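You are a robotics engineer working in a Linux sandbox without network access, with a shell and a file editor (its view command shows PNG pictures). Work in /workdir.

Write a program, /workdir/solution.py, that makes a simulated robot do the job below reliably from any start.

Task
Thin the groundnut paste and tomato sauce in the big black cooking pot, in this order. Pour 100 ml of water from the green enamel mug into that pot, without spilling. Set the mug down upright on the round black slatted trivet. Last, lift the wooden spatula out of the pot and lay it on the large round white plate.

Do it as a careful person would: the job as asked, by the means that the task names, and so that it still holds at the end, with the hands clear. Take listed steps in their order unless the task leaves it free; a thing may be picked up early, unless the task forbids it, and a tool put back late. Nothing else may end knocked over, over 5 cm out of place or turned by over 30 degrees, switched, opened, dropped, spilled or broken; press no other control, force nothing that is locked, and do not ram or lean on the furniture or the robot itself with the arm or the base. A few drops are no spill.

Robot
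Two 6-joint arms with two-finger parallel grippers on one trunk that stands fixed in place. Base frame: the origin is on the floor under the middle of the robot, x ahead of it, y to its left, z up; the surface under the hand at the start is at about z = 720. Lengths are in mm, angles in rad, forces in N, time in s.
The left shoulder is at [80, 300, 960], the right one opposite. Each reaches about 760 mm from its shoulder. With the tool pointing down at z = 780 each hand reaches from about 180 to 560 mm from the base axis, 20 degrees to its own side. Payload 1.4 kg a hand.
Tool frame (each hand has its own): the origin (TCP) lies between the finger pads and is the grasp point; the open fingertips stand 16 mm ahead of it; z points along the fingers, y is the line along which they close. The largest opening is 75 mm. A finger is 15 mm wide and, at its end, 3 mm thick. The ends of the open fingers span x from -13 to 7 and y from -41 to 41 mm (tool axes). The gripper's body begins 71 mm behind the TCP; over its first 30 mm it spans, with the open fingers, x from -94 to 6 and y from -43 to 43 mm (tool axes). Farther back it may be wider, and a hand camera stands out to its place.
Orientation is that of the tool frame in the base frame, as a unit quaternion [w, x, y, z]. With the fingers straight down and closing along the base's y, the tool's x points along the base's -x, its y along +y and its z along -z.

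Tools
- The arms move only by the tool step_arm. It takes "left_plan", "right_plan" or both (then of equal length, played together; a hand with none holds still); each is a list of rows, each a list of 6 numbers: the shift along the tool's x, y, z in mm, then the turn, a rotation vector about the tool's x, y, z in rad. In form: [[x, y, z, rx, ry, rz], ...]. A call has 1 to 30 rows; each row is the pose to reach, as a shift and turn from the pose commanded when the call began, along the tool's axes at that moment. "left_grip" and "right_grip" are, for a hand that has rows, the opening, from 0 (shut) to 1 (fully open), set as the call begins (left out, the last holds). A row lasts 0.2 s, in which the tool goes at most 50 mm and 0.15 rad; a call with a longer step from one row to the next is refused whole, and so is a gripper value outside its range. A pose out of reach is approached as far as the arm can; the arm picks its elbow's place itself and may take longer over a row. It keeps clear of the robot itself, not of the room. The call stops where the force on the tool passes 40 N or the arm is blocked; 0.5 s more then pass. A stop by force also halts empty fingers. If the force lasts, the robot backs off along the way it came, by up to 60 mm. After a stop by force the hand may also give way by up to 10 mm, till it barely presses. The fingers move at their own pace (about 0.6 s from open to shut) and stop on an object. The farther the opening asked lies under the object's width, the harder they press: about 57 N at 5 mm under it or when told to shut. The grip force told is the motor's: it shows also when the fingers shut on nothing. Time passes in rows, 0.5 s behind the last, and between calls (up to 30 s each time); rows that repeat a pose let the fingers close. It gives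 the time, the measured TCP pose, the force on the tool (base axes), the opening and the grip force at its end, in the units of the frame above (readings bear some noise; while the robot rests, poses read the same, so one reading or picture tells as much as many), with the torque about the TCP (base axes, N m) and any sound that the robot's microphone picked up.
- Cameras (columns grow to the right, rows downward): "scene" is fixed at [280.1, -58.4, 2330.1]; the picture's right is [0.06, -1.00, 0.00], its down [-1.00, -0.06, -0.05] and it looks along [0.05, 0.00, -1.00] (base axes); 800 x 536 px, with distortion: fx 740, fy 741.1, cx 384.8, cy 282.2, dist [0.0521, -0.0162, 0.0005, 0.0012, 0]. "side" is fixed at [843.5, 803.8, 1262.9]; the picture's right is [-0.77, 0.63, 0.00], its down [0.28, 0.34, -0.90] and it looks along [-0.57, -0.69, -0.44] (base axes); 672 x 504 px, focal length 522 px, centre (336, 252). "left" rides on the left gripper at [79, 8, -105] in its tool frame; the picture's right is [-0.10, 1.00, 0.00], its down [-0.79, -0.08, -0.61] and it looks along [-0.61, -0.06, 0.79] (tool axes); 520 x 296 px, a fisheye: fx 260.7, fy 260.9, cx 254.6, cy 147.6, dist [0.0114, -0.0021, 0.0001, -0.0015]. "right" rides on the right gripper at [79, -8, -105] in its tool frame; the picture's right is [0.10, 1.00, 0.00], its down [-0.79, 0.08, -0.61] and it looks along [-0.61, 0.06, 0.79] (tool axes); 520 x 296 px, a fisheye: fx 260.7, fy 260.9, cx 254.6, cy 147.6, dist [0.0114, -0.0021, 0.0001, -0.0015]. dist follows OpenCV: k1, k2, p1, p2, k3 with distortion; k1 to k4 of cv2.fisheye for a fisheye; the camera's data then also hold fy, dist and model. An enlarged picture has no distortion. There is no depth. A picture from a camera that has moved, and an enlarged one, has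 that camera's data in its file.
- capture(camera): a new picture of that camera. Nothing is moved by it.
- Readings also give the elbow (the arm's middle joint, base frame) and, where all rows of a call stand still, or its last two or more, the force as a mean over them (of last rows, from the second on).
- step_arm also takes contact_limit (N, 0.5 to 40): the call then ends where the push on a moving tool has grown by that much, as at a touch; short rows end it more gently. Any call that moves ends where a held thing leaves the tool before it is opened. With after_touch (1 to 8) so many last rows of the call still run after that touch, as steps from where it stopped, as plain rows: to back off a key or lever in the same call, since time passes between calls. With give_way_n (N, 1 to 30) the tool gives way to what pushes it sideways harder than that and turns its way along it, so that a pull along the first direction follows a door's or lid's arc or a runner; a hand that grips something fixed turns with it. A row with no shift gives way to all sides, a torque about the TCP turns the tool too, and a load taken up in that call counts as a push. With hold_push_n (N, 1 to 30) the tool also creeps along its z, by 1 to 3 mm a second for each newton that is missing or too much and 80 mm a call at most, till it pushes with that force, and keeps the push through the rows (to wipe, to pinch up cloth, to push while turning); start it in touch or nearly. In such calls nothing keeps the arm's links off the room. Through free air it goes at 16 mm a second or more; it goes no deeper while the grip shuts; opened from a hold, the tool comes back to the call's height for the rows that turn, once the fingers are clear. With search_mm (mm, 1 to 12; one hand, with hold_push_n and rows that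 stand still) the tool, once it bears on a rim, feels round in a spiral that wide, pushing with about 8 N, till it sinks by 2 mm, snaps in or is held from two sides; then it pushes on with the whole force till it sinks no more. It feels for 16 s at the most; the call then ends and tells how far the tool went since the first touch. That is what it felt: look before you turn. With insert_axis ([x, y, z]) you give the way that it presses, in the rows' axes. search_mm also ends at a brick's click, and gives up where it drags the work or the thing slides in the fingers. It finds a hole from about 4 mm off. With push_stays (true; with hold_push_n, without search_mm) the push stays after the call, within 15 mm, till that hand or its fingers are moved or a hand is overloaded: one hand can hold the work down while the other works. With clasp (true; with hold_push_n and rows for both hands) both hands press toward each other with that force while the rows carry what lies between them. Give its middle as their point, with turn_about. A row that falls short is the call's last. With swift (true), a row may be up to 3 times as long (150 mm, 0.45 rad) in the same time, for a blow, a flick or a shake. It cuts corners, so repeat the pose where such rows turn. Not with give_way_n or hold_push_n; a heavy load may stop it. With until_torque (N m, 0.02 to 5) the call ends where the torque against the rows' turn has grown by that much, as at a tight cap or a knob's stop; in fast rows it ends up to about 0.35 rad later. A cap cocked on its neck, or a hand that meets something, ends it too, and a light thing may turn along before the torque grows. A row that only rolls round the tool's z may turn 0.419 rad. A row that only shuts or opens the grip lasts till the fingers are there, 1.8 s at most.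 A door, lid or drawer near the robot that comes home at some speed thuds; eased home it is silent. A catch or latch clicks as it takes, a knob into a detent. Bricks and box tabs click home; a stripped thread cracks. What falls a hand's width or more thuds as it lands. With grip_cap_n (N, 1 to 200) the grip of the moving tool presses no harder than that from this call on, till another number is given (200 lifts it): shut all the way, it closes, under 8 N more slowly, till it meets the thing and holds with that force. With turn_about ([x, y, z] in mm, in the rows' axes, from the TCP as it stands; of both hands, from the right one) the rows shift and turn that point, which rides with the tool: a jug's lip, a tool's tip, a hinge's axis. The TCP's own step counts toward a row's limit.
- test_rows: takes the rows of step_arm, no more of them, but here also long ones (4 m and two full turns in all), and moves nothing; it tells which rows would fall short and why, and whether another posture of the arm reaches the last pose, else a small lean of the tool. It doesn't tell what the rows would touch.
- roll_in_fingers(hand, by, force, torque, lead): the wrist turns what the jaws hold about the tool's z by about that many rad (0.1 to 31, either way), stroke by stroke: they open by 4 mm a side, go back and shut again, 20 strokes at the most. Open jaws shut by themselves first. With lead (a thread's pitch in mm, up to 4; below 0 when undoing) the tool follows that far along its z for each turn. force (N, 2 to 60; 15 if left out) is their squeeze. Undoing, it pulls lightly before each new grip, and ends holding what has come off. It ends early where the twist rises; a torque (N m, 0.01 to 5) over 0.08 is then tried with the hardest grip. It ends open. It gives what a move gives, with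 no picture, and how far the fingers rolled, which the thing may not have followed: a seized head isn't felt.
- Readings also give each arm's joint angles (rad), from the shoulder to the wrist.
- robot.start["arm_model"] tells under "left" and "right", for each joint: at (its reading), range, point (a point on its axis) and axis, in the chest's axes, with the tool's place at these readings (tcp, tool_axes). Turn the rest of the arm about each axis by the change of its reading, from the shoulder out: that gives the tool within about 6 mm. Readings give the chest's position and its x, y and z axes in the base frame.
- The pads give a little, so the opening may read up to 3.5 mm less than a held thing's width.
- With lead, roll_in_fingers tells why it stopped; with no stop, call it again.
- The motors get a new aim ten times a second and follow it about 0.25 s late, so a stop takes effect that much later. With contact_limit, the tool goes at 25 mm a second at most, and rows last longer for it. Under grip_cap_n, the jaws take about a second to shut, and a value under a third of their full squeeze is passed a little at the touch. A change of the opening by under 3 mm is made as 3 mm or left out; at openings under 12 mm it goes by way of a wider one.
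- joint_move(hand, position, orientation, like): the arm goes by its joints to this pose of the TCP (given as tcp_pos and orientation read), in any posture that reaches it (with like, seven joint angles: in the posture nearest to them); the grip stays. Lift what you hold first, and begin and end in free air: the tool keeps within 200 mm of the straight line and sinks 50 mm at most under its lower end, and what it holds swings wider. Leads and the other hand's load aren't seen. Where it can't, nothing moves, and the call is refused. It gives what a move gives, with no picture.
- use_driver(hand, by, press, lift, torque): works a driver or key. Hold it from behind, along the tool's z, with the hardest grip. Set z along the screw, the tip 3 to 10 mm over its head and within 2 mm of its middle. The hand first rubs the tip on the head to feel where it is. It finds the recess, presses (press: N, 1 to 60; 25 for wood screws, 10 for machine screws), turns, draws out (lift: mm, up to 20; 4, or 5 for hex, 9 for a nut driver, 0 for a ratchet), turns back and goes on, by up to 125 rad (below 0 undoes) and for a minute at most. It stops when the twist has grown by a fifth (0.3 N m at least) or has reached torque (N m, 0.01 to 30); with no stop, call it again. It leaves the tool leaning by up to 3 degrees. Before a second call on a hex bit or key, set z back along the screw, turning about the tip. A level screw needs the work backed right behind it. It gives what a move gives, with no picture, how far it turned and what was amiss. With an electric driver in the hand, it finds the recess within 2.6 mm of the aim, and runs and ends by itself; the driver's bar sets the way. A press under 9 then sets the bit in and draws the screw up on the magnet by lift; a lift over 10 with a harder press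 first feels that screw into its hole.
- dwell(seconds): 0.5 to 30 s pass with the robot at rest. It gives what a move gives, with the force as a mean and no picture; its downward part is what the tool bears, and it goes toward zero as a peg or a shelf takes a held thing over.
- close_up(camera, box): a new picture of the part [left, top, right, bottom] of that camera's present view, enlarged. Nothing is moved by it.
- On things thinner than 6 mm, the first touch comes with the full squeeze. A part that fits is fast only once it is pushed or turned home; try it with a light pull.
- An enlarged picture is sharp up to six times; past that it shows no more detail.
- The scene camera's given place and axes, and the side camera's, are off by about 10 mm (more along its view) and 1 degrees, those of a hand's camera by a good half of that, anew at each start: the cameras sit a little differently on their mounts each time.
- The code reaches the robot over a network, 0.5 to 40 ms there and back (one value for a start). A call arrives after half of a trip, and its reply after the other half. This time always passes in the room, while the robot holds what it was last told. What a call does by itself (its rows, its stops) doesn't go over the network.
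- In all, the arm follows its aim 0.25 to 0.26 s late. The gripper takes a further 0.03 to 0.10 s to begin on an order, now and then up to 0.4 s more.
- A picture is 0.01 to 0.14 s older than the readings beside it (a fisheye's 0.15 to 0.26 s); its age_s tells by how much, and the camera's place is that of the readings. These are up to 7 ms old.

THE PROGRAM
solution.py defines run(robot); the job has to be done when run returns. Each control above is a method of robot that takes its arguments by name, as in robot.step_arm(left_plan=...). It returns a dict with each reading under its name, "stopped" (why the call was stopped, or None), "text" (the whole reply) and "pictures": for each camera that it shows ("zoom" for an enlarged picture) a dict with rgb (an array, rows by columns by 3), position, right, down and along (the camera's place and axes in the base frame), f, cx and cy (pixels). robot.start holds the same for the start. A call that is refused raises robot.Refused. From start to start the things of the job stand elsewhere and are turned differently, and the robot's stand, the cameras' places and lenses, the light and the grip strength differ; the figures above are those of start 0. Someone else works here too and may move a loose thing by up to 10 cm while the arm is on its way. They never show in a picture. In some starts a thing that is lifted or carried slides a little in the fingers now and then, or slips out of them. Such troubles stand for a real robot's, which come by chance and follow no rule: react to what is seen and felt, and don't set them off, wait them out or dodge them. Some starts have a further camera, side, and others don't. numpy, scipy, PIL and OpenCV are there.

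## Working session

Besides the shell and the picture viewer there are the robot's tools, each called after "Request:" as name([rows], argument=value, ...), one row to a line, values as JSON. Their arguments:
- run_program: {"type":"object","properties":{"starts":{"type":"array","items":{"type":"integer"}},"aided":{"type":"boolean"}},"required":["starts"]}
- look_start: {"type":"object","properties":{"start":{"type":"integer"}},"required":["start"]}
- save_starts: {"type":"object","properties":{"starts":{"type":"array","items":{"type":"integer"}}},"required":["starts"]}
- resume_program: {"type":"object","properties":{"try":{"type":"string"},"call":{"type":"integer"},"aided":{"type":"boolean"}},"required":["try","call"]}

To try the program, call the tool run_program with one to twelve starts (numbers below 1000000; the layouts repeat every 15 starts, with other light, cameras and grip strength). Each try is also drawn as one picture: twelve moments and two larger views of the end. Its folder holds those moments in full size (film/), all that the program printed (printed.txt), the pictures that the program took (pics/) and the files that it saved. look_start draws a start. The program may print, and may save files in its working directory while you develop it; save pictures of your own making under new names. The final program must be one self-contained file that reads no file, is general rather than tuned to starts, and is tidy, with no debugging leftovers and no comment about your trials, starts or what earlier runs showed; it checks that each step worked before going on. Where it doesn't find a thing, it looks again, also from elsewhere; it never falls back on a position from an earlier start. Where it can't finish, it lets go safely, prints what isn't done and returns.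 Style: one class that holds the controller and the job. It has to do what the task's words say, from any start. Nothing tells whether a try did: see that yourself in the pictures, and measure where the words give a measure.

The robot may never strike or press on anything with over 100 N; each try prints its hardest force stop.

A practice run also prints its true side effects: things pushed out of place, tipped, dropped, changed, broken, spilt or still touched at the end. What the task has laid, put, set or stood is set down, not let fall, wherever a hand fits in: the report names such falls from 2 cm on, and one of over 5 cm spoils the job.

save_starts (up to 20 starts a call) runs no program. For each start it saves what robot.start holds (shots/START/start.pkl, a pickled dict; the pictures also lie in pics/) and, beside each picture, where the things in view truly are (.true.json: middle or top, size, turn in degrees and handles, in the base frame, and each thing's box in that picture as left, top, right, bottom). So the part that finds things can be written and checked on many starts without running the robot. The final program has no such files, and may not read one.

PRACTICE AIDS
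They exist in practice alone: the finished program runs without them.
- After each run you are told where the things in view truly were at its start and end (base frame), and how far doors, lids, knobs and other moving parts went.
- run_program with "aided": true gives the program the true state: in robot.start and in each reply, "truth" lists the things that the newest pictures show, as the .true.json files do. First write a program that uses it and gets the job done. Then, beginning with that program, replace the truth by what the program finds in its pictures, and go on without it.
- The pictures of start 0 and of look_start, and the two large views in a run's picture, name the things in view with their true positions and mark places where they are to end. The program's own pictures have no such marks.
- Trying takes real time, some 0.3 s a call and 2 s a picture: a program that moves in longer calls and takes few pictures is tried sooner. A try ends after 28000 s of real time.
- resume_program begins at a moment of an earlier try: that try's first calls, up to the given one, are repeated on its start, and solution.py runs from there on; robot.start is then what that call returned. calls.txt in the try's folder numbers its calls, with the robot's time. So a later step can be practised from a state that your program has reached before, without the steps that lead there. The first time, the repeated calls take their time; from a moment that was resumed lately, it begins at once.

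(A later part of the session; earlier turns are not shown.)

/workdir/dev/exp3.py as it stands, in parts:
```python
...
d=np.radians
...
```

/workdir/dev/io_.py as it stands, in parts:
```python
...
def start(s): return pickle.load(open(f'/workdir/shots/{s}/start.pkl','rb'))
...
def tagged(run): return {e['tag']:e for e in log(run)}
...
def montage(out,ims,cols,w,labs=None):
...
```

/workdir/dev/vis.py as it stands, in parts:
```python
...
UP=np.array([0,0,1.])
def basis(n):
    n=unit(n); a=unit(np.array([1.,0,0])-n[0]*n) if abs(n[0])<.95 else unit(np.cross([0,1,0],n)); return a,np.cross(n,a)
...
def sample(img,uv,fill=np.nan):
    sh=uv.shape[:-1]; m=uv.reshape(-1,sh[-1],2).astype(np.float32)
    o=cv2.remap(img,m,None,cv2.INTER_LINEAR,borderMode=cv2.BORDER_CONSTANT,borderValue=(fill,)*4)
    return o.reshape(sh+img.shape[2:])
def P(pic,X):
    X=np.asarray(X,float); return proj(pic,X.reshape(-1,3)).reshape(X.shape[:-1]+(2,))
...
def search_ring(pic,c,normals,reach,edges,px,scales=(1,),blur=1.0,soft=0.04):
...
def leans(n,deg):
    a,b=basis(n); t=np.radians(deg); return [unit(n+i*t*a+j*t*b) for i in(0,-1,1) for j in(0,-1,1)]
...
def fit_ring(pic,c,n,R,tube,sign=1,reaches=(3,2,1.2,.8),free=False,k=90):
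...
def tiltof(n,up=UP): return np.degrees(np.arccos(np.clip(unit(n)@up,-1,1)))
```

```bash
cd /workdir; cat dev/vis.py; echo -------; cat dev/t_ring.py; echo ------; cat dev/io_.py; echo -----; cat dev/exp3.py; echo ----; cat dev/show.py
```

```text
from lib import *
from scipy.optimize import least_squares
UP=np.array([0,0,1.])
def basis(n):
    n=unit(n); a=unit(np.array([1.,0,0])-n[0]*n) if abs(n[0])<.95 else unit(np.cross([0,1,0],n)); return a,np.cross(n,a)
def loggrey(pic):
    if 'log' not in pic: pic['log']=np.log(pic['rgb'].astype(np.float32).mean(2)+12)
    return pic['log']
def sample(img,uv,fill=np.nan):
    sh=uv.shape[:-1]; m=uv.reshape(-1,sh[-1],2).astype(np.float32)
    o=cv2.remap(img,m,None,cv2.INTER_LINEAR,borderMode=cv2.BORDER_CONSTANT,borderValue=(fill,)*4)
    return o.reshape(sh+img.shape[2:])
def P(pic,X):
    X=np.asarray(X,float); return proj(pic,X.reshape(-1,3)).reshape(X.shape[:-1]+(2,))
def flatten(pic,img,c,n,half,px):
    a,b=basis(n); g=np.arange(-half,half+px/2,px)
    X=c+g[None,:,None]*a+g[:,None,None]*b
    return sample(img,P(pic,X)),X
def search_ring(pic,c,normals,reach,edges,px,scales=(1,),blur=1.0,soft=0.04):
    best=(-9,None,None)
    R=max(e[0] for e in edges)
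    for n in normals:
        flat,X=flatten(pic,loggrey(pic),c,n,reach+R*max(scales)+4*px,px)
        flat=cv2.GaussianBlur(flat,(0,0),blur)
        gy,gx=np.nan_to_num(np.gradient(flat)); m=np.hypot(gx,gy)+soft; gx,gy=gx/m,gy/m
        for s in scales:
            k=int(R*s/px)+3; y,x=np.mgrid[-k:k+1,-k:k+1]; r=np.hypot(x,y)+1e-6
            w=sum(sg*(lambda t:t/t.sum())(np.exp(-.5*((r-e*s/px)/.7)**2)) for e,sg in edges)/sum(abs(e[1]) for e in edges)
            sc=cv2.filter2D(gx,-1,w*x/r,borderType=0)+cv2.filter2D(gy,-1,w*y/r,borderType=0)
            sc[np.linalg.norm(X-c,axis=2)>reach]=-9
            i=np.unravel_index(sc.argmax(),sc.shape)
            if sc[i]>best[0]: best=(float(sc[i]),pic['position']+(X[i]-pic['position'])/s,unit(n))
    return best
def leans(n,deg):
    a,b=basis(n); t=np.radians(deg); return [unit(n+i*t*a+j*t*b) for i in(0,-1,1) for j in(0,-1,1)]
def torus(eye,c,n,R,tube,k=90):
    a,b=basis(n); t=np.linspace(0,2*np.pi,k,endpoint=False)
    out=np.outer(np.cos(t),a)+np.outer(np.sin(t),b); mid=c+R*out
    side=np.cross(np.cross(n,out),eye-mid); side/=np.linalg.norm(side,axis=1,keepdims=True)
    side*=np.sign((eye-c)@n)
    return np.r_[mid-tube*side,mid+tube*side],np.r_[-side,side]
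def edge_offsets(pic,pts,dirs,reach,floor=0.05):
    """offset (px) of the strongest brightening along dirs"""
    uv=P(pic,pts); nv=P(pic,pts+.1*dirs)-uv; ppm=np.linalg.norm(nv,axis=1)*10; nv/=ppm[:,None]/10
    k=max(2.5,reach*np.median(ppm)); s=np.arange(-k-1,k+1.01,.5)
    img=cv2.GaussianBlur(loggrey(pic),(0,0),.8)
    prof=sample(img,uv[:,None]+s[None,:,None]*nv[:,None])
    g=np.nan_to_num(prof[:,2:]-prof[:,:-2]); s=s[1:-1]
    i=np.clip((g*np.exp(-.5*(s/k)**2)).argmax(1),1,len(s)-2); j=np.arange(len(i))
    for _ in range(2): i=np.clip(i+(g[j,i+1]>g[j,i]).astype(int)-(g[j,i-1]>g[j,i]).astype(int),1,len(s)-2)
    l,m,r=g[j,i-1],g[j,i],g[j,i+1]
    off=s[i]+.5*np.clip(.5*(l-r)/np.minimum(l-2*m+r,-1e-6),-1,1)
    return uv+off[:,None]*nv,nv,m>floor,ppm
def fit_ring(pic,c,n,R,tube,sign=1,reaches=(3,2,1.2,.8),free=False,k=90):
    n=unit(n); eye=pic['position']
    for reach in reaches:
        pts,dirs=torus(eye,c,n,R,tube,k); tgt,nv,ok,ppm=edge_offsets(pic,pts,sign*dirs,reach)
        a,b=basis(n)
        def res(x):
            p,_=torus(eye,c+x[:3],unit(n+x[3]/R*a+x[4]/R*b),R,tube+(x[5] if free else 0),k)
            return np.r_[(((P(pic,p)-tgt)*nv).sum(1)/ppm)[ok],x*0.003]
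        o=least_squares(res,np.zeros(6),loss='cauchy',f_scale=reach/5); x=o.x
        c=c+x[:3]; n=unit(n+x[3]/R*a+x[4]/R*b); tube+=x[5] if free else 0
    r=np.full(len(ok),np.nan); r[ok]=o.fun[:-6]
    return c,n,tube,r
def draw(pic,curves,scale=1):
    im=cv2.resize(pic['rgb'],None,fx=scale,fy=scale,interpolation=cv2.INTER_CUBIC) if scale!=1 else pic['rgb'].copy()
    for c,col in curves:
        for u,v in (P(pic,c)+.5)*scale-.5:
            if abs(u)<1e4 and abs(v)<1e4: cv2.circle(im,(int(u*16),int(v*16)),12,col,-1,cv2.LINE_AA,4)
    return im
def tiltof(n,up=UP): return np.degrees(np.arccos(np.clip(unit(n)@up,-1,1)))
-------
from vis import *; from io_ import *; import time
ims=[];U=[]
for r in ('004_start0','004_start11'):
  a=tagged(r)
  for k in ('sc_mug','look_z','pre_z','after_z'):
    e=a[k]; p=e['pic']; m=tr(e,'enamel mug')
    if not m or (k=='after_z' and r!='004_start0'): continue
    c0=np.array(m['centre'])+[0,0,38.3]; t=time.time()
    sc,c,n=search_ring(p,c0,leans(UP,5) if k!='sc_mug' else [UP],45,[(39.6,-1),(43,.6)],1.,scales=np.arange(.88,1.13,.03) if k!='sc_mug' else (1,))
    t1=time.time()
    c,n,tube,res=fit_ring(p,c,n,41.3,1.7,free=True)
    print(r,k,round(sc,2),c-c0,np.degrees(n[:2]),round(tube,2),'inl',np.mean(abs(res)<.3).round(2),'rms',np.nanmedian(abs(res)).round(3),round(t1-t,2),round(time.time()-t1,2))
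    print('    ',res[:90:5],'\n    ',res[90::5])
    ims.append(draw(p,[(torus(p['position'],c,n,41.3,tube)[0],(255,0,0))],2))
    if k in('look_z','after_z'):
        A,B=basis(n); d=c-p['position']; a0=np.arctan2(d@B,d@A); ph=a0+np.radians(np.arange(-100,100,.5)); dep=np.arange(-3,85,.2)
        for rr in (36,37.5,39):
            X=c+rr*(np.cos(ph)[None,:,None]*A+np.sin(ph)[None,:,None]*B)-dep[:,None,None]*n
            U.append(sample(p['rgb'],P(p,X),0))
montage('a.png',ims,4,400); montage('b.png',U,3,400)
------
import json,pickle,glob,cv2,numpy as np
def load(f):
    p=json.load(open(f.replace('.png','.json')))
    p={k:(np.array(v,float) if isinstance(v,list) else v) for k,v in p.items()}
    p['rgb']=cv2.imread(f)[...,::-1].copy(); return p
def start(s): return pickle.load(open(f'/workdir/shots/{s}/start.pkl','rb'))
def truth(s):
    th={}
    for f in glob.glob(f'/workdir/shots/{s}/pics/*.true.json'):
        for t in json.load(open(f))['things']:
            if 'centre' in t: th[t['name']]=t
    return th
def log(run):
    L=pickle.load(open(f'/workdir/runs/{run}/log.pkl','rb'))
    for e in L: e['pic']['rgb']=cv2.imdecode(e.pop('png'),1)
    return L
def tagged(run): return {e['tag']:e for e in log(run)}
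def tr(e,n):
    for t in e['truth'] or []:
        if t['name']==n and 'centre' in t: return t
def montage(out,ims,cols,w,labs=None):
    r=[]
    for k,i in enumerate(ims):
        if i.ndim==2: i=np.dstack([i]*3)
        i=np.ascontiguousarray(i.astype(np.uint8)); s=w/i.shape[1]
        i=cv2.resize(i,(w,int(i.shape[0]*s)),interpolation=cv2.INTER_AREA if s<1 else cv2.INTER_CUBIC)
        if labs: cv2.putText(i,str(labs[k]),(3,14),0,0.5,(255,255,0),1)
        r.append(i)
    rows=[]
    for k in range(0,len(r),cols):
        q=r[k:k+cols]; h=max(i.shape[0] for i in q)
        rows.append(np.hstack([np.pad(i,((0,h-i.shape[0]),(0,0),(0,0))) for i in q]+[np.zeros((h,w,3),np.uint8)]*(cols-len(q))))
    cv2.imwrite('/workdir/view/'+out,np.vstack(rows)[...,::-1])
-----
LOG=[]
def rec(b,tag,p):
    LOG.append(dict(tag=tag,pic={k:v for k,v in p.items() if k!='rgb'},left=b.meas('left'),right=b.meas('right'),truth=b.truth,
        last={k:v for k,v in b.last.items() if k not in('pictures','arm_model','truth','text')},png=cv2.imencode('.png',p['rgb'])[1]))
    return p
d=np.radians
def sh(T,v):
    T=T.copy(); T[:3,3]+=v; return T
def run(robot):
    try: job(robot)
    finally: pickle.dump(LOG,open('log.pkl','wb'))
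def job(robot):
    b=Bot(robot); b.truth=robot.start['truth']
    cap=lambda tag,c: rec(b,tag,b.cap(c))
    zoom=lambda tag,c,p,pts: rec(b,tag,b.zoom(c,p,pts))
    def polar(h,az,r,z,al): return pose(toolR(az,d(al)),[60+r*np.cos(az),(300 if h=='left' else -300)+r*np.sin(az),z])
    for h,s in(('right',-1),('left',1)):
        b.path(h,[polar(h,0,290,950,10)]+[polar(h,s*d(a),290,950,10) for a in(22,44,65)],step=45,ang=.14,hold=1)
    sc=cap('clear','scene'); T0=b.truth
    mug=np.array(b.thing('enamel mug')['centre']); pot=np.array(b.thing('black cooking pot')['centre']); tri=np.array(b.thing('trivet')['centre'])
    pl=np.array(b.thing('dinner plate')['centre']); sp=b.thing('wooden spatula'); hy=d(b.thing('enamel mug')['yaw'])
    cap('clear_r','right'); cap('clear_l','left')
    rim=mug+[0,0,40]
    zoom('sc_mug','scene',sc,circle(rim,100)); zoom('sc_pot','scene',sc,circle(pot+[0,0,90],240))
    b.path('left',[polar('left',d(a),290,970,20) for a in(44,22)]+[pose(toolR(d(-55),d(35))@rot([0,0,1],d(20)),[pot[0]-60,pot[1]+182,997])],step=45,ang=.14,hold=1)
    pL=cap('obs','left'); zoom('obs_pot','left',pL,circle(pot+[0,0,60],160))
    az=np.arctan2(mug[1]+300,mug[0]-60); Y=rot([0,0,1],az)
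    b.path('right',[polar('right',d(a),290,950,15) for a in(-44,-22,0)]+[pose(toolR(az,d(25)),rim+Y@[-18,-10,75])],step=45,ang=.14,hold=2)
    p=cap('look','right'); 
    m2=np.array(b.thing('enamel mug')['centre'])
    if np.linalg.norm(m2-mug)>3: print('MOVED',mug,m2); return
    zoom('look_z','right',p,circle(rim,62))
    rel=(hy-az+np.pi)%(2*np.pi)-np.pi
    best=min(range(-40,61,5),key=lambda y:abs(y-10)+10*max(0,45-abs((np.degrees(rel)-y+90+180)%360-180))+3*max(0,50-abs((np.degrees(rel)-y-100+180)%360-180)))
    yaw=az+d(best); print('az',np.degrees(az),'dyaw',best)
    M=pose(rot([0,0,1],yaw),rim); G=pose(rot([1,0,0],d(9))@toolR(0,d(35)),[0,-39,-10]); T=M@G
    print('ik',ik('right',T))
    b.go('right',sh(T,[0,0,50]),grip=0.55,fix=1); p=cap('pre','right'); zoom('pre_z','right',p,circle(rim,62))
    b.go('right',T,step=10,fix=1); b.say('right','at'); p=cap('at','right')
    b.path('right',[],hold=6,grip=0); b.say('right','shut'); p=cap('shut','right'); print(b.thing('enamel mug'))
    b.go('right',sh(b.cmd['right'],[-5,0,60]),step=10,hold=2); b.say('right','lift'); p=cap('lift','right'); print(b.thing('enamel mug'))
    be=d(105); e=np.array([np.cos(be),np.sin(be),0]); ax=np.cross([0,0,1],e)
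    Y2=rot([0,0,1],np.arctan2(pot[1]+250,pot[0]-60)-d(8)); lip=np.array([pot[0]+25,pot[1]-45,875.])
    def at(th,back=0):
        R=Y2@rot(ax,d(th)); return pose(R,lip+[0,0,80*np.cos(d(th))]-back*Y2@e-R@(e*41))@G
    b.path('right',[sh(T,[-20,0,175]),at(15,110),at(30,20)],step=15,ang=0.06,hold=2); b.say('right','over'); print(ik('right',b.cmd['right']))
    for th in (38,50,58):
        b.go('right',at(th),step=10,ang=0.03,hold=1); b.say('right','tilt%d'%th)
        if th==58: b.last=robot.dwell(seconds=4)
        c=(b.meas('right')@np.linalg.inv(G))[:3,3]
        zoom('pour%d_z'%th,'left',pL,np.r_[circle(c,75,[0,1,.5])]); print(b.thing('enamel mug'))
    cap('pour_r','right'); cap('pour_l','left')
    b.path('right',[at(30,10)],step=15,ang=0.06,hold=5)
    az2=np.arctan2(tri[1]+300,tri[0]-60); P=pose(rot([0,0,1],az2),[tri[0]-10,tri[1],818])@G
    b.path('right',[at(10,110),sh(P,[-70,0,150]),sh(P,[-60,0,70])],step=20,ang=0.08,hold=2); cap('triv_hi','right'); cap('triv_sc','scene');print(b.thing('enamel mug'),b.thing('trivet'))
    b.go('right',sh(P,[0,0,30]),step=15,fix=1); b.say('right','above'); cap('triv_lo','right'); print(b.thing('enamel mug'))
    for k in range(6):
        b.go('right',sh(b.cmd['right'],[0,0,-10]),step=5); b.say('right','down')
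    cap('set','right'); print(b.thing('enamel mug'))
    b.path('right',[],hold=5,grip=0.55); b.say('right','open')
    Y=rot([0,0,1],az2); rim=np.array([tri[0]-10,tri[1],818])
    b.path('right',[sh(P,[-15,0,50]),pose(toolR(az2,d(20)),rim+Y@[-10,-10,70])],hold=2)
    p=cap('after','right'); zoom('after_z','right',p,circle(rim,62)); print(b.thing('enamel mug'))
    b.path('right',[polar('right',az2,270,950,10),polar('right',d(-50),290,950,10)],step=45,grip=1)
    # spatula
    c=np.array(sp['centre']); ya=d(sp['yaw']); ti=d(sp['tilt']); s=np.array([-np.cos(ya)*np.cos(ti),-np.sin(ya)*np.cos(ti),np.sin(ti)])
    g=c+55*s; al=-d(25); T=pose(toolR(ya,al),g); print('ik',ik('left',T),ik('left',sh(T,[0,0,70])))
    b.path('left',[pose(toolR(0,d(15)),[pot[0]-120,pot[1]+100,990]),pose(T[:3,:3],g-T[:3,2]*80)],step=40,ang=.14,hold=2); b.say('left','splook')
    cap('sp_look','left')
    b.go('left',pose(T[:3,:3],g-T[:3,2]*40),fix=1); cap('sp_pre','left')
    b.go('left',T,step=10,fix=1); cap('sp_at','left')
    b.path('left',[],hold=6,grip=0); b.say('left','shut'); print(b.thing('wooden spatula'))
    b.go('left',sh(T,[0,0,50]),step=10,hold=1); cap('sp_lift','left'); print(b.thing('wooden spatula'))
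    Rf=toolR(ya,al+ti)
    b.go('left',pose(Rf,g+[0,0,60]),step=15,ang=.06,hold=5); b.say('left','flat'); cap('sp_flat','left'); print(b.thing('wooden spatula'))
    y2=d(50); P=pose(toolR(y2,al+ti),[pl[0]-85*np.cos(y2),pl[1]-85*np.sin(y2),752])
    b.path('left',[sh(P,[0,0,150]),sh(P,[0,0,50])],step=25,hold=2); b.say('left','overplate'); cap('sp_plate','left'); print(b.thing('wooden spatula'))
    for k in range(6):
        b.go('left',sh(b.cmd['left'],[0,0,-10]),step=5); b.say('left','down')
    b.path('left',[],hold=5,grip=0.7)
    b.path('left',[sh(P,[0,0,120])],hold=1); cap('sp_end','left');  print(b.thing('wooden spatula'))
    b.path('left',[polar('left',d(40),290,950,10),polar('left',d(65),290,950,10)],step=45); cap('end','scene')
----
import sys; from io_ import *
# show.py out cols width run[,run] tag tag...
ims=[];labs=[]
for r in sys.argv[4].split(','):
    L=log(r)
    for t in sys.argv[5:]:
        for e in L:
            if e['tag']==t or (t.endswith('*') and e['tag'].startswith(t[:-1])): ims.append(e['pic']['rgb']); labs.append(r[4:]+' '+e['tag'])
montage(sys.argv[1],ims,int(sys.argv[2]),int(sys.argv[3]),labs)
```

View /workdir/runs/004_start0/film.png

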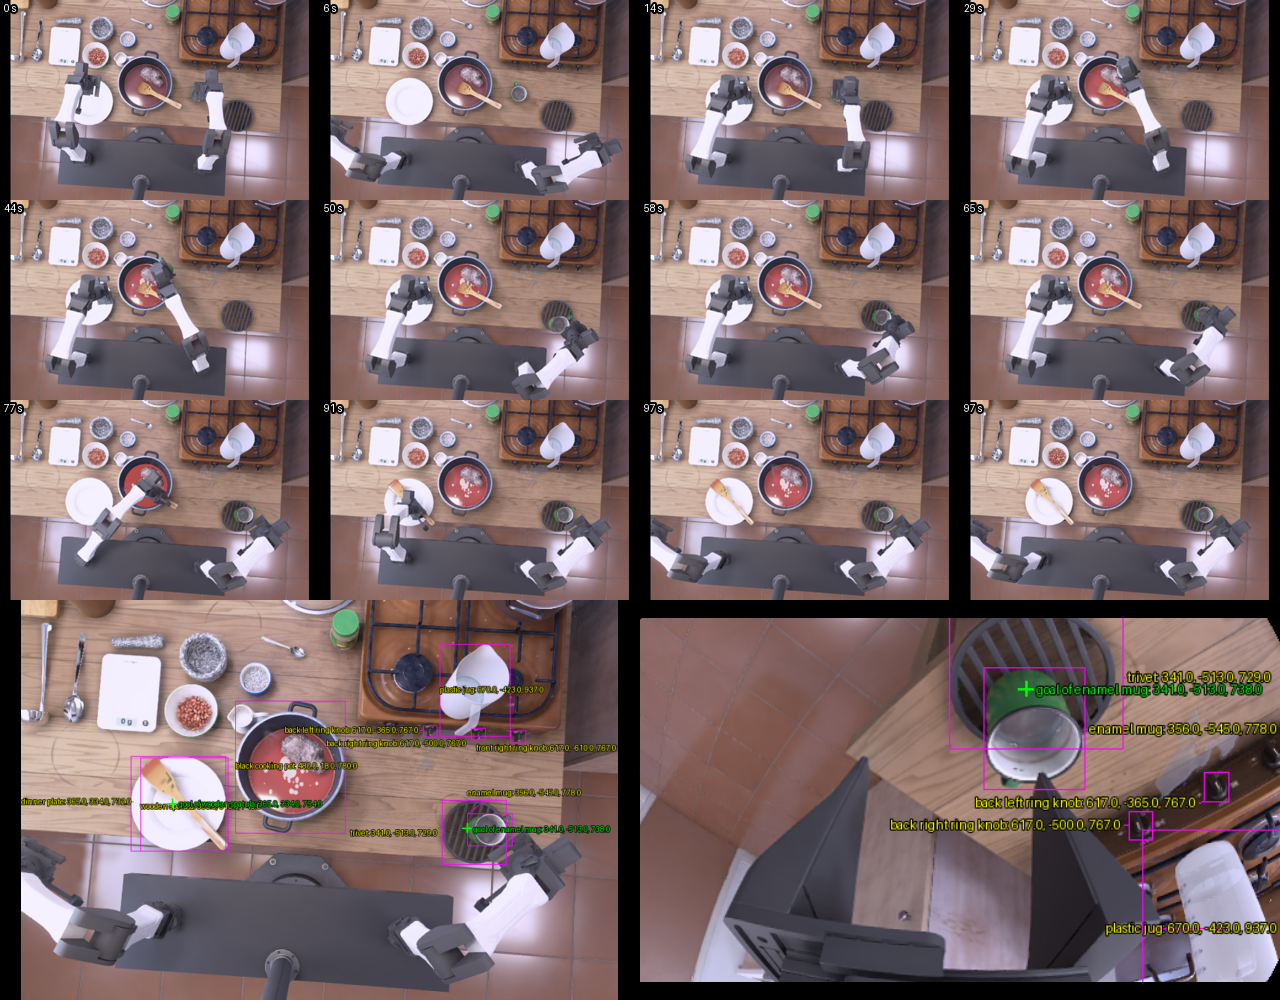

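```bash
cd /workdir/dev; python show.py a.png 3 520 004_start0 clear sc_mug sc_pot look look_z pre at obs obs_pot; cat ../runs/004_start0/printed.txt | cut -c1-260 | head -70
```

```text
az 3.1402612176513753 dyaw 10
ik (array([-0.15,  0.5 ,  2.1 ,  0.  ,  0.34, -0.24]), np.float64(0.9534829682077346))
at t 18.2 pos [469.2, -315.7, 790.0] err [1.37 0.36 4.3 ] [-0.2  -0.64  0.39] F [-4.5, 0.2, 2.1] open 40.9 0.0 q [-0.148, 0.497, 0.0, 2.103, 0.003, 1.236, -0.237] {}
shut t 20.3 pos [469.7, -315.8, 790.7] err [1.87 0.26 5.  ] [-0.04 -0.83  0.29] F [-1.1, 0.9, 1.8] open 6.6 57.1 q [-0.15, 0.496, 0.0, 2.103, 0.0, 1.232, -0.236] {}
{'name': 'enamel mug', 'centre': [478.0, -278.0, 761.0], 'size': [118.0, 86.0, 80.0], 'yaw': -3.0, 'tilt': 2, 'foot_top_z': [719.0, 803.0], 'handles': [[534.0, -281.0, 773.0]]}
lift t 22.7 pos [449.7, -315.3, 828.4] err [-13.13   0.76 -17.3 ] [-0.22  3.52  0.02] F [0.1, 0.3, -8.0] open 6.2 56.6 q [-0.15, 0.372, 0.0, 2.068, 0.234, 1.246, -0.237] {}
{'name': 'enamel mug', 'centre': [455.0, -278.0, 797.0], 'size': [118.0, 86.0, 80.0], 'yaw': -6.0, 'tilt': 2, 'foot_top_z': [755.0, 839.0], 'handles': [[512.0, -284.0, 806.0]]}
over t 30.3 pos [547.5, -107.8, 948.7] err [ -9.01  -2.55 -26.26] [-1.75  4.57  0.94] F [6.2, 2.6, -1.9] open 6.2 57.3 q [0.48, 0.55, 0.0, 1.379, 0.529, 1.852, -0.201] {}
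(array([ 0.48,  0.52,  1.37,  0.49, -0.3 , -0.19]), np.float64(0.7993111413443))
tilt38 t 32.0 pos [532.0, -88.2, 950.8] err [ -8.6   -2.22 -27.8 ] [-1.41  4.91  0.64] F [4.3, 3.7, -2.1] open 6.2 56.8 q [0.574, 0.518, 0.0, 1.464, 0.445, 2.005, -0.216] {}
{'name': 'enamel mug', 'centre': [543.0, -69.0, 910.0], 'size': [118.0, 86.0, 80.0], 'yaw': 14.0, 'tilt': 36, 'foot_top_z': [838.0, 981.0], 'handles': [[592.0, -51.0, 935.0]]}
tilt50 t 34.1 pos [527.5, -79.6, 953.8] err [ -6.79  -1.27 -26.46] [-1.38  4.42  1.07] F [3.5, 2.8, -2.6] open 6.2 57.0 q [0.654, 0.504, 0.0, 1.583, 0.253, 2.201, -0.339] {}
{'name': 'enamel mug', 'centre': [544.0, -66.0, 913.0], 'size': [118.0, 86.0, 80.0], 'yaw': 19.0, 'tilt': 48, 'foot_top_z': [836.0, 990.0], 'handles': [[588.0, -44.0, 942.0]]}
tilt58 t 35.9 pos [524.1, -72.4, 959.8] err [ -5.06  -0.28 -19.01] [-0.63  3.71  1.03] F [2.1, 1.7, -1.3] open 6.2 57.6 q [0.705, 0.503, 0.0, 1.651, 0.103, 2.323, -0.436] {}
{'name': 'enamel mug', 'centre': [544.0, -63.0, 921.0], 'size': [118.0, 86.0, 80.0], 'yaw': 22.0, 'tilt': 56, 'foot_top_z': [842.0, 999.0], 'handles': [[585.0, -37.0, 952.0]]}
{'name': 'enamel mug', 'centre': [271.0, -527.0, 843.0], 'size': [118.0, 86.0, 80.0], 'yaw': -56.0, 'tilt': 1, 'foot_top_z': [802.0, 885.0], 'handles': [[303.0, -574.0, 855.0]]} {'name': 'trivet', 'centre': [341.0, -513.0, 729.0], 'size': [180.0, 180.0, 18.0],
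above t 55.2 pos [307.5, -545.2, 837.8] err [-10.68   7.16  -8.9 ] [ 1.07  2.15 -0.02] F [-2.0, 1.7, -1.2] open 6.2 56.7 q [-0.888, 0.152, 0.0, 2.354, 0.056, 1.312, -0.112] {}
{'name': 'enamel mug', 'centre': [338.0, -530.0, 807.0], 'size': [118.0, 86.0, 80.0], 'yaw': -56.0, 'tilt': 3, 'foot_top_z': [763.0, 850.0], 'handles': [[369.0, -577.0, 820.0]]}
down t 56.2 pos [310.5, -549.2, 832.4] err [-7.68  3.16 -4.3 ] [0.64 1.79 0.09] F [-1.5, 0.3, 0.0] open 6.2 57.1 q [-0.89, 0.18, 0.0, 2.354, 0.017, 1.312, -0.112] {}
down t 57.1 pos [310.9, -548.9, 822.2] err [-7.28  3.46 -4.5 ] [0.64 1.79 0.09] F [-1.2, -1.0, -0.2] open 6.2 56.9 q [-0.888, 0.211, 0.0, 2.37, -0.028, 1.312, -0.11] {}
down t 58.0 pos [311.1, -549.3, 812.5] err [-7.08  3.06 -4.2 ] [ 0.68  1.79 -0.01] F [-0.4, -1.6, 0.1] open 6.2 56.5 q [-0.888, 0.243, 0.0, 2.382, -0.073, 1.312, -0.11] {}
down t 58.9 pos [313.2, -551.4, 810.7] err [-4.98  0.96  4.  ] [ 0.11  1.22 -0.08] F [-2.2, -0.1, 7.6] open 6.2 56.9 q [-0.888, 0.253, 0.0, 2.386, -0.103, 1.312, -0.106] {}
down t 59.8 pos [324.1, -559.8, 810.1] err [ 5.92 -7.44 13.4 ] [-1.66 -1.76  0.  ] F [-2.8, 1.5, 8.4] open 6.2 57.2 q [-0.888, 0.283, 0.0, 2.391, -0.195, 1.293, -0.098] {}
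down t 60.7 pos [326.4, -561.3, 808.9] err [ 8.22 -8.94 22.2 ] [-2.   -2.54  0.16] F [-3.7, 2.6, 15.9] open 6.2 57.4 q [-0.89, 0.291, 0.0, 2.391, -0.218, 1.286, -0.096] {}
{'name': 'enamel mug', 'centre': [356.0, -545.0, 779.0], 'size': [118.0, 86.0, 80.0], 'yaw': -55.0, 'tilt': 1, 'foot_top_z': [738.0, 819.0], 'handles': [[388.0, -591.0, 790.0]]}
open t 62.5 pos [321.3, -555.8, 792.1] err [ 3.12 -3.44  5.4 ] [-0.11 -0.88  0.19] F [0.3, -1.7, 0.8] open 41.1 0.1 q [-0.89, 0.34, 0.0, 2.396, -0.225, 1.29, -0.096] {}
{'name': 'enamel mug', 'centre': [356.0, -545.0, 778.0], 'size': [118.0, 86.0, 80.0], 'yaw': -55.0, 'tilt': 0, 'foot_top_z': [738.0, 818.0], 'handles': [[388.0, -591.0, 789.0]]}
ik (array([-0.65,  0.96,  1.08,  1.  , -0.43, -1.79]), np.float64(0.2696279069513732)) (array([-0.65,  0.92,  0.88,  1.25, -0.43, -1.79]), np.float64(0.26485780978652373))
splook t 71.0 pos [414.6, -62.0, 921.2] err [-0.23  3.59  1.94] [ 0.6  -0.1   0.12] F [-3.6, 2.4, -0.4] open 75.0 0.1 q [0.581, 0.892, 0.0, 0.909, 1.286, 1.148, 1.712] {}
shut t 77.3 pos [397.6, -97.7, 850.4] err [ 0.78 -1.34 11.49] [-1.3   0.02  0.18] F [0.2, 1.3, 3.3] open 24.4 57.2 q [0.653, 0.955, 0.0, 1.091, 1.002, 1.122, 1.792] {}
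{'name': 'wooden spatula', 'centre': [426.0, -46.0, 811.0], 'size': [330.0, 67.0, 8.0], 'yaw': 64.0, 'tilt': 32, 'foot_top_z': [721.0, 901.0]}
{'name': 'wooden spatula', 'centre': [430.0, -32.0, 841.0], 'size': [330.0, 67.0, 8.0], 'yaw': 60.0, 'tilt': 29, 'foot_top_z': [755.0, 926.0]}
flat t 81.4 pos [398.8, -93.9, 901.2] err [-1.21  2.08 -5.56] [-10.86   4.92  -0.11] F [0.1, 1.5, 0.2] open 24.4 57.4 q [0.764, 1.073, 0.0, 0.525, 1.522, 1.524, 1.881] {}
{'name': 'wooden spatula', 'centre': [436.0, -24.0, 888.0], 'size': [330.0, 67.0, 8.0], 'yaw': 61.0, 'tilt': 9, 'foot_top_z': [859.0, 916.0]}
STOP stopped in row 20 (left hand): the force on the tool passed its limit at 40 N (the readings are from after the stop); the commanded pose is now the measured one
overplate t 85.9 pos [301.6, 249.8, 757.3] err [0. 0. 0.] [0. 0. 0.] F [0.2, 0.0, 1.5] open 24.4 57.3 q [0.026, 0.393, 0.0, 2.388, 0.335, 1.515, 0.901] {}
{'name': 'wooden spatula', 'centre': [361.0, 314.0, 756.0], 'size': [330.0, 67.0, 8.0], 'yaw': 47.0, 'tilt': 2, 'foot_top_z': [748.0, 763.0]}
down t 86.8 pos [301.2, 249.8, 756.2] err [-0.4  0.   8.9] [-0.15  0.06 -0.  ] F [-3.2, 0.8, 11.5] open 24.4 57.4 q [0.024, 0.398, 0.0, 2.388, 0.332, 1.513, 0.901] {}
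down t 87.7 pos [300.0, 248.6, 752.1] err [-1.6 -1.2 14.8] [-0.59  0.73 -0.18] F [-2.5, 2.4, 20.1] open 24.4 56.9 q [0.026, 0.419, 0.0, 2.382, 0.326, 1.504, 0.901] {}
down t 88.6 pos [298.5, 247.2, 747.4] err [-3.1 -2.6 20.1] [-1.15  1.09 -0.41] F [-5.5, 2.4, 25.2] open 24.2 56.7 q [0.026, 0.442, 0.0, 2.382, 0.312, 1.494, 0.894] {}
down t 89.5 pos [296.7, 247.2, 745.1] err [-4.9 -2.6 27.8] [-1.53  1.92 -0.69] F [-6.1, 3.3, 35.7] open 24.2 57.0 q [0.021, 0.456, 0.0, 2.379, 0.316, 1.487, 0.885] {}
STOP stopped in row 2 (left hand): the force on the tool passed its limit at 47 N (the readings are from after the stop); the commanded pose is now the measured one
down t 90.3 pos [297.3, 245.1, 755.0] err [0. 0. 0.] [0. 0. 0.] F [0.6, 1.7, 8.3] open 24.2 56.8 q [0.016, 0.433, 0.0, 2.358, 0.372, 1.468, 0.88] {}
down t 91.2 pos [296.1, 244.2, 748.9] err [-1.2 -0.9  3.9] [-0.6   0.49  0.13] F [-0.2, 0.4, 16.4] open 24.2 56.9 q [0.016, 0.459, 0.0, 2.36, 0.351, 1.459, 0.881] {}
{'name': 'wooden spatula', 'centre': [358.0, 310.0, 748.0], 'size': [330.0, 67.0, 8.0], 'yaw': 47.0, 'tilt': 1, 'foot_top_z': [742.0, 753.0]}
```

View /workdir/view/a.png

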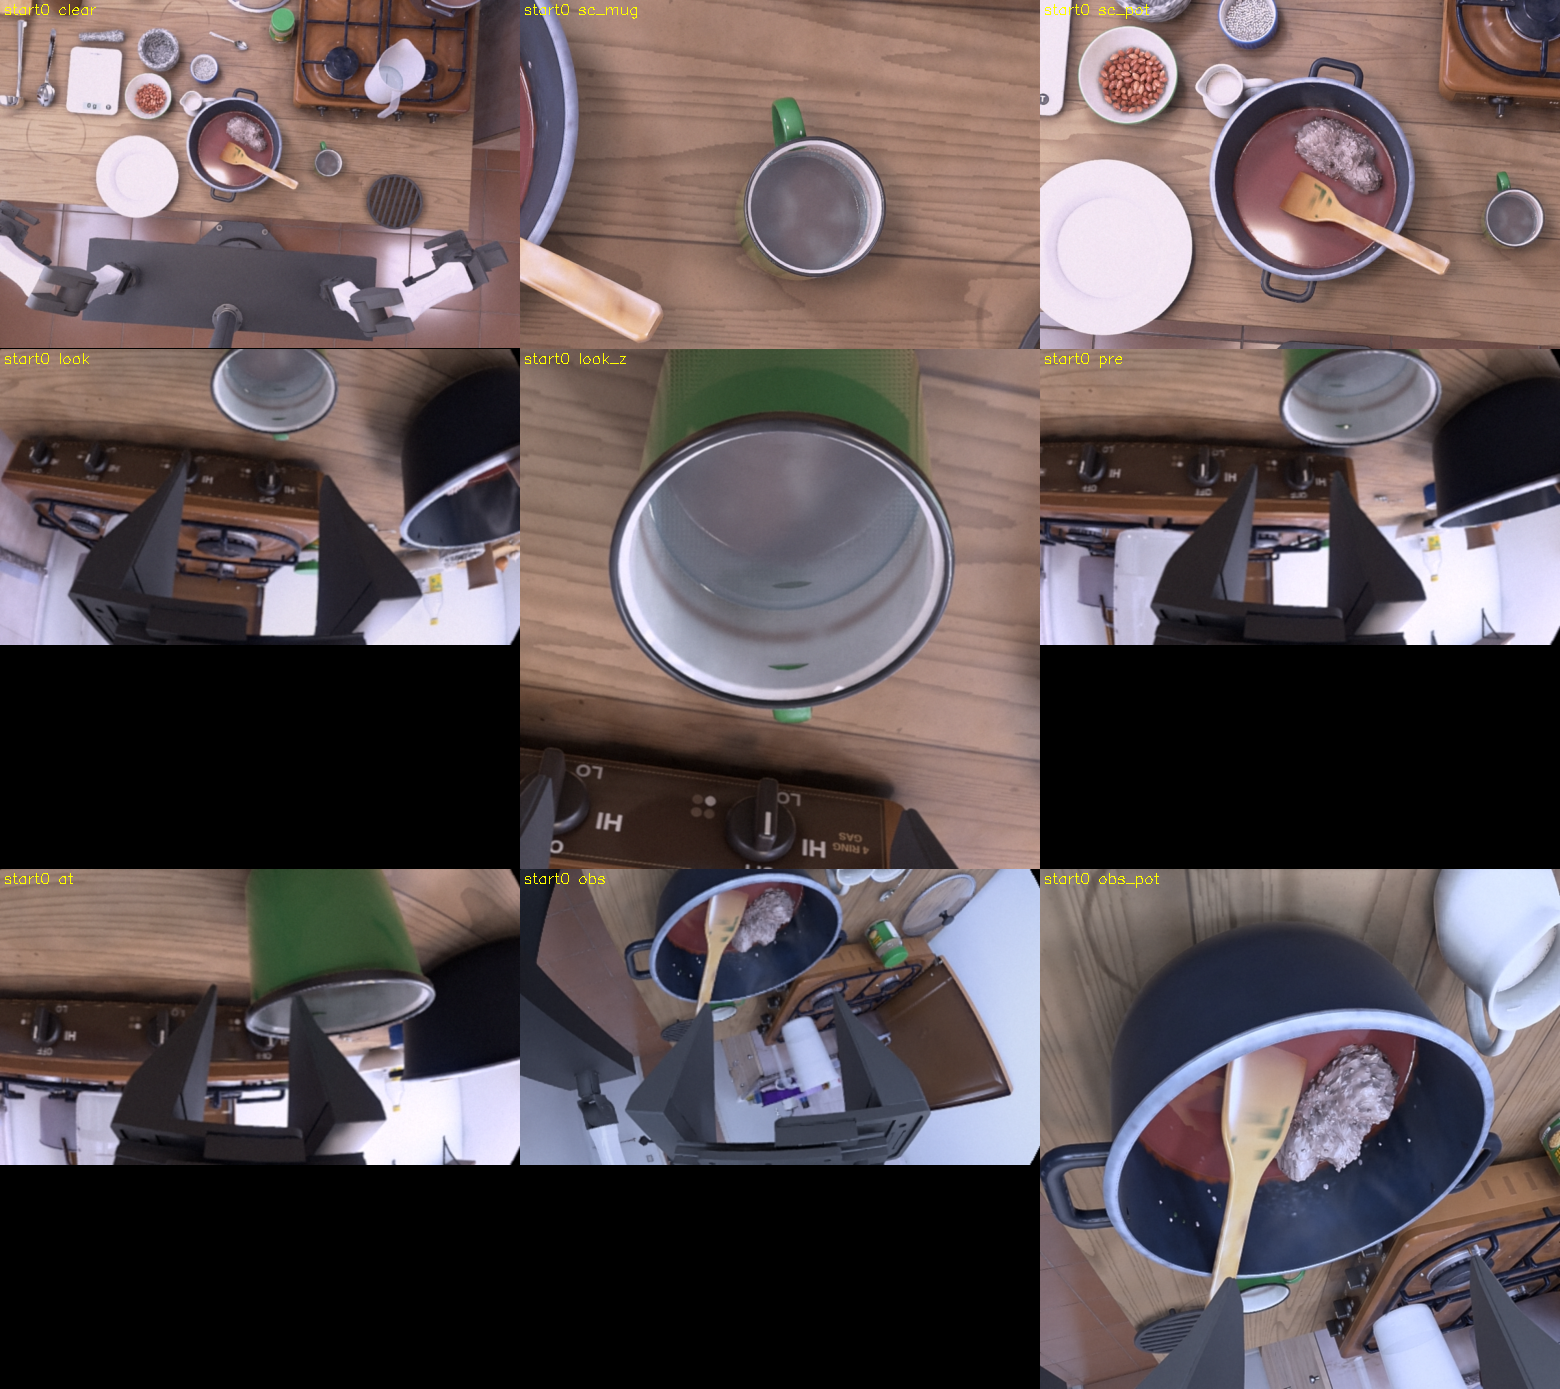

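```bash
cd /workdir/dev; python show.py a.png 3 520 004_start0 shut pour_r pour_l pour58_z pour38_z triv_hi triv_lo sp_look sp_pre sp_at clear_r clear_l; head -c 1500 ../runs/004_start11/calls.txt; python - <<'E'
from io_ import *
a=tagged('004_start0')
print({k:v for k,v in a['sc_mug']['pic'].items() if k!='rgb'})
print({k:v for k,v in a['look_z']['pic'].items() if k!='rgb'})
print(a['shut']['last'])
s=start(0); print(s['text'][:1500])
E
```

```text
1 3.0 s step_arm
2 5.9 s step_arm
3 5.9 s capture
4 6.0 s capture
5 6.0 s capture
6 6.0 s close_up
7 6.1 s close_up
8 10.4 s step_arm
9 10.4 s capture
10 10.5 s close_up
11 14.4 s step_arm
12 14.5 s capture
13 14.5 s close_up
14 15.6 s step_arm
15 16.6 s step_arm
16 16.6 s capture
17 16.6 s close_up
18 18.4 s step_arm
19 19.3 s step_arm
20 19.3 s capture
21 21.2 s step_arm
22 21.3 s capture
23 23.6 s step_arm
24 23.6 s capture
25 28.4 s step_arm
26 29.9 s step_arm
27 31.6 s step_arm
28 31.6 s close_up
29 33.8 s step_arm
30 33.8 s close_up
31 35.6 s step_arm
32 40.1 s dwell
33 40.1 s close_up
34 40.1 s capture
35 40.2 s capture
36 43.5 s step_arm
37 44.7 s step_arm
38 47.3 s step_arm
39 47.3 s capture
40 47.3 s capture
41 48.9 s step_arm
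42 52.4 s step_arm
43 52.4 s capture
44 53.4 s step_arm
45 54.3 s step_arm
46 55.2 s step_arm
47 56.1 s step_arm
48 57.1 s step_arm
49 58.0 s step_arm
50 58.0 s capture
51 59.8 s step_arm
52 63.3 s step_arm
53 63.3 s capture
54 63.3 s close_up
55 65.7 s step_arm
56 70.6 s step_arm
57 70.6 s capture
58 71.6 s step_arm
59 72.5 s step_arm
60 72.5 s capture
61 73.9 s step_arm
62 74.8 s step_arm
63 74.8 s capture
64 77.0 s step_arm
65 79.1 s step_arm
66 79.1 s capture
67 82.6 s step_arm
68 82.7 s capture
69 87.4 s step_arm
70 87.4 s capture
71 88.3 s step_arm
72 89.3 s step_arm
73 90.2 s step_arm
74 91.1 s step_arm
75 92.1 s step_arm
76 93.0 s step_arm
77 95.1 s step_arm
78 96.9 s step_arm
79 96.9 s capture
80 98.8 s step_arm
81 98.8 s capture
{'position': array([ 280.1,  -58.4, 2330.1]), 'right': array([ 0.0562, -0.9984,  0.    ]), 'down': array([-0.997 , -0.0562, -0.054 ]), 'along': array([ 0.0539,  0.003 , -0.9985]), 'f': 3763.4, 'cx': -158.9, 'cy': 477.7, 'age_s': 0.074}
{'position': array([ 327.4, -303.3,  938.4]), 'right': array([-0.1334,  0.9903, -0.0403]), 'down': array([0.4477, 0.0965, 0.889 ]), 'along': array([ 0.8842,  0.1006, -0.4562]), 'f': 643.9, 'cx': 206.3, 'cy': 515.2, 'age_s': 0.216}
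{'stopped': None, 't': 20.3, 'left_tcp_pos': [419.7, 202.0, 996.9], 'left_orientation': [0.286, 0.579, 0.758, -0.088], 'left_wrist_force': [-1.5, 0.6, -0.2], 'left_mean force': [-0.88, 0.45, -0.27], 'left_wrist_torque': [0.01, 0.02, 0.06], 'left_opening': 75.0, 'left_grip_force': 0.2, 'left_joint angles': [0.182, 0.042, 0.0, 1.772, 0.864, 1.162, -1.025], 'left_elbow': [90.9, 293.9, 1224.0], 'right_tcp_pos': [469.7, -315.8, 790.7], 'right_orientation': [0.29, -0.086, 0.947, 0.109], 'right_wrist_force': [-1.1, 0.9, 1.8], 'right_mean force': [-0.8, 0.19, 1.66], 'right_wrist_torque': [0.02, 0.1, 0.0], 'right_opening': 6.6, 'right_grip_force': 57.1, 'right_joint angles': [-0.15, 0.496, 0.0, 2.103, 0.0, 1.232, -0.236], 'right_elbow': [204.0, -321.9, 1192.0], "right joints allow a turn about the tool's z of": [2.269, -1.745], 'chest position': [0.0, -0.2, 960.1], 'chest axes': [[1.0, 0.0, 0.0], [0.0, 1.0, 0.0], [0.0, 0.0, 1.0]]}
t: 0.0
left_tcp_pos: [393.9, 298.1, 889.9]
left_orientation: [-0.007, 0.003, 1.0, -0.005]
left_wrist_force: [-0.2, 0.3, 0.5]
left_wrist_torque: [-0.02, 0.01, 0.0]
left_opening: 75.0
left_grip_force: 0.1
left_joint angles: [0.002, 0.463, 0.0, 1.616, 1.077, 1.562, -0.003]
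left_elbow: [198.0, 300.1, 1196.1]
right_tcp_pos: [396.5, -299.5, 884.5]
right_orientation: [-0.001, -0.001, 1.0, 0.005]
right_wrist_force: [0.2, -0.9, -0.1]
right_wrist_torque: [-0.01, 0.0, 0.04]
right_opening: 75.0
right_grip_force: 0.1
right_joint angles: [-0.003, 0.466, 0.0, 1.63, 1.045, 1.562, -0.005]
right_elbow: [199.1, -300.1, 1196.0]
chest position: [0.0, -0.2, 960.1]
chest axes: [[1.0, 0.0, 0.0], [0.0, 1.0, 0.0], [0.0, 0.0, 1.0]]
```

View /workdir/view/a.png

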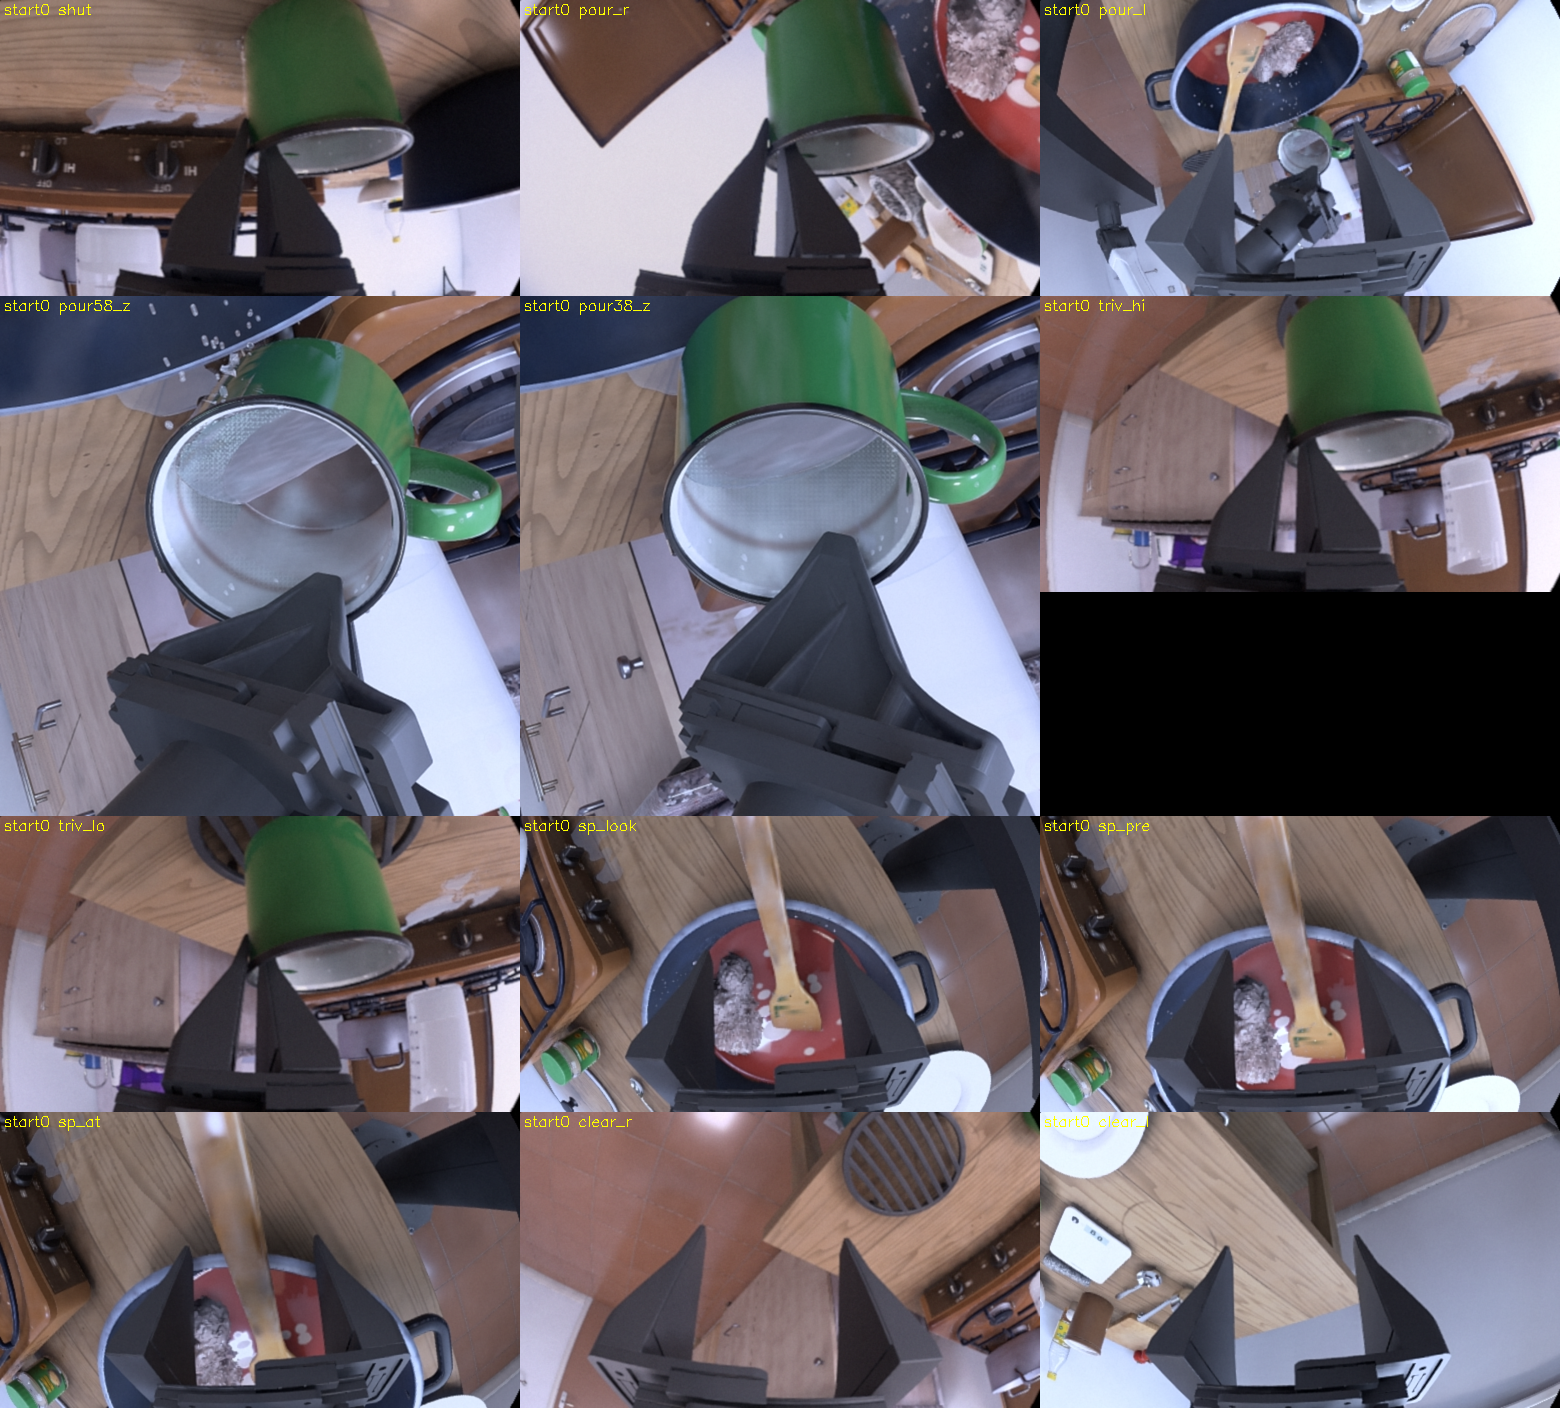

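```bash
cd /workdir/dev; cat > t_geo.py <<'E'
from vis import *; from io_ import *
ims=[]
for r,k in (('004_start0','look_z'),('004_start11','look_z'),('004_start0','after_z'),('004_start0','sc_mug')):
    e=tagged(r)[k]; p=e['pic']; m=tr(e,'enamel mug')
    c0=np.array(m['centre'])+[0,0,38.3]
    sc,c,n=search_ring(p,c0,leans(UP,5) if k!='sc_mug' else [UP],60,[(39.6,-1),(43,.6)],1.,scales=np.arange(.88,1.13,.03))
    print(sc,c-c0)
    c,n,tube,res=fit_ring(p,c,n,41.3,1.7,free=True)
    A,B=basis(n); d=c-p['position']; a0=np.arctan2(d@B,d@A); ph=a0+np.radians(np.arange(-180,180,.25)); rr=np.arange(32,48,.1)
    X=c+rr[:,None,None]*(np.cos(ph)[None,:,None]*A+np.sin(ph)[None,:,None]*B)
    im=sample(p['rgb'],P(p,X),0); im=(255*(im/255.)**.6).astype(np.uint8)
    for v in (38,40,43): im[int((v-32)*10),::8]=(255,0,0)
    ims.append(im); print(tiltof(-d,n),np.linalg.norm(d))
montage('a.png',ims,1,1440)
E
python t_geo.py
```

```text
0.7345072031021118 [-22.49  -2.83   4.08]
40.57501603496239 177.47473647890155
0.6422669291496277 [ 7.14 -3.08 11.63]
45.84003040950399 197.21873236372844
0.6656819581985474 [-14.36  21.94   8.09]
45.53740840815652 195.97407129414944
0.5344845056533813 [-28.32  -7.53  86.71]
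10.637795134956896 1483.6436075025476
```

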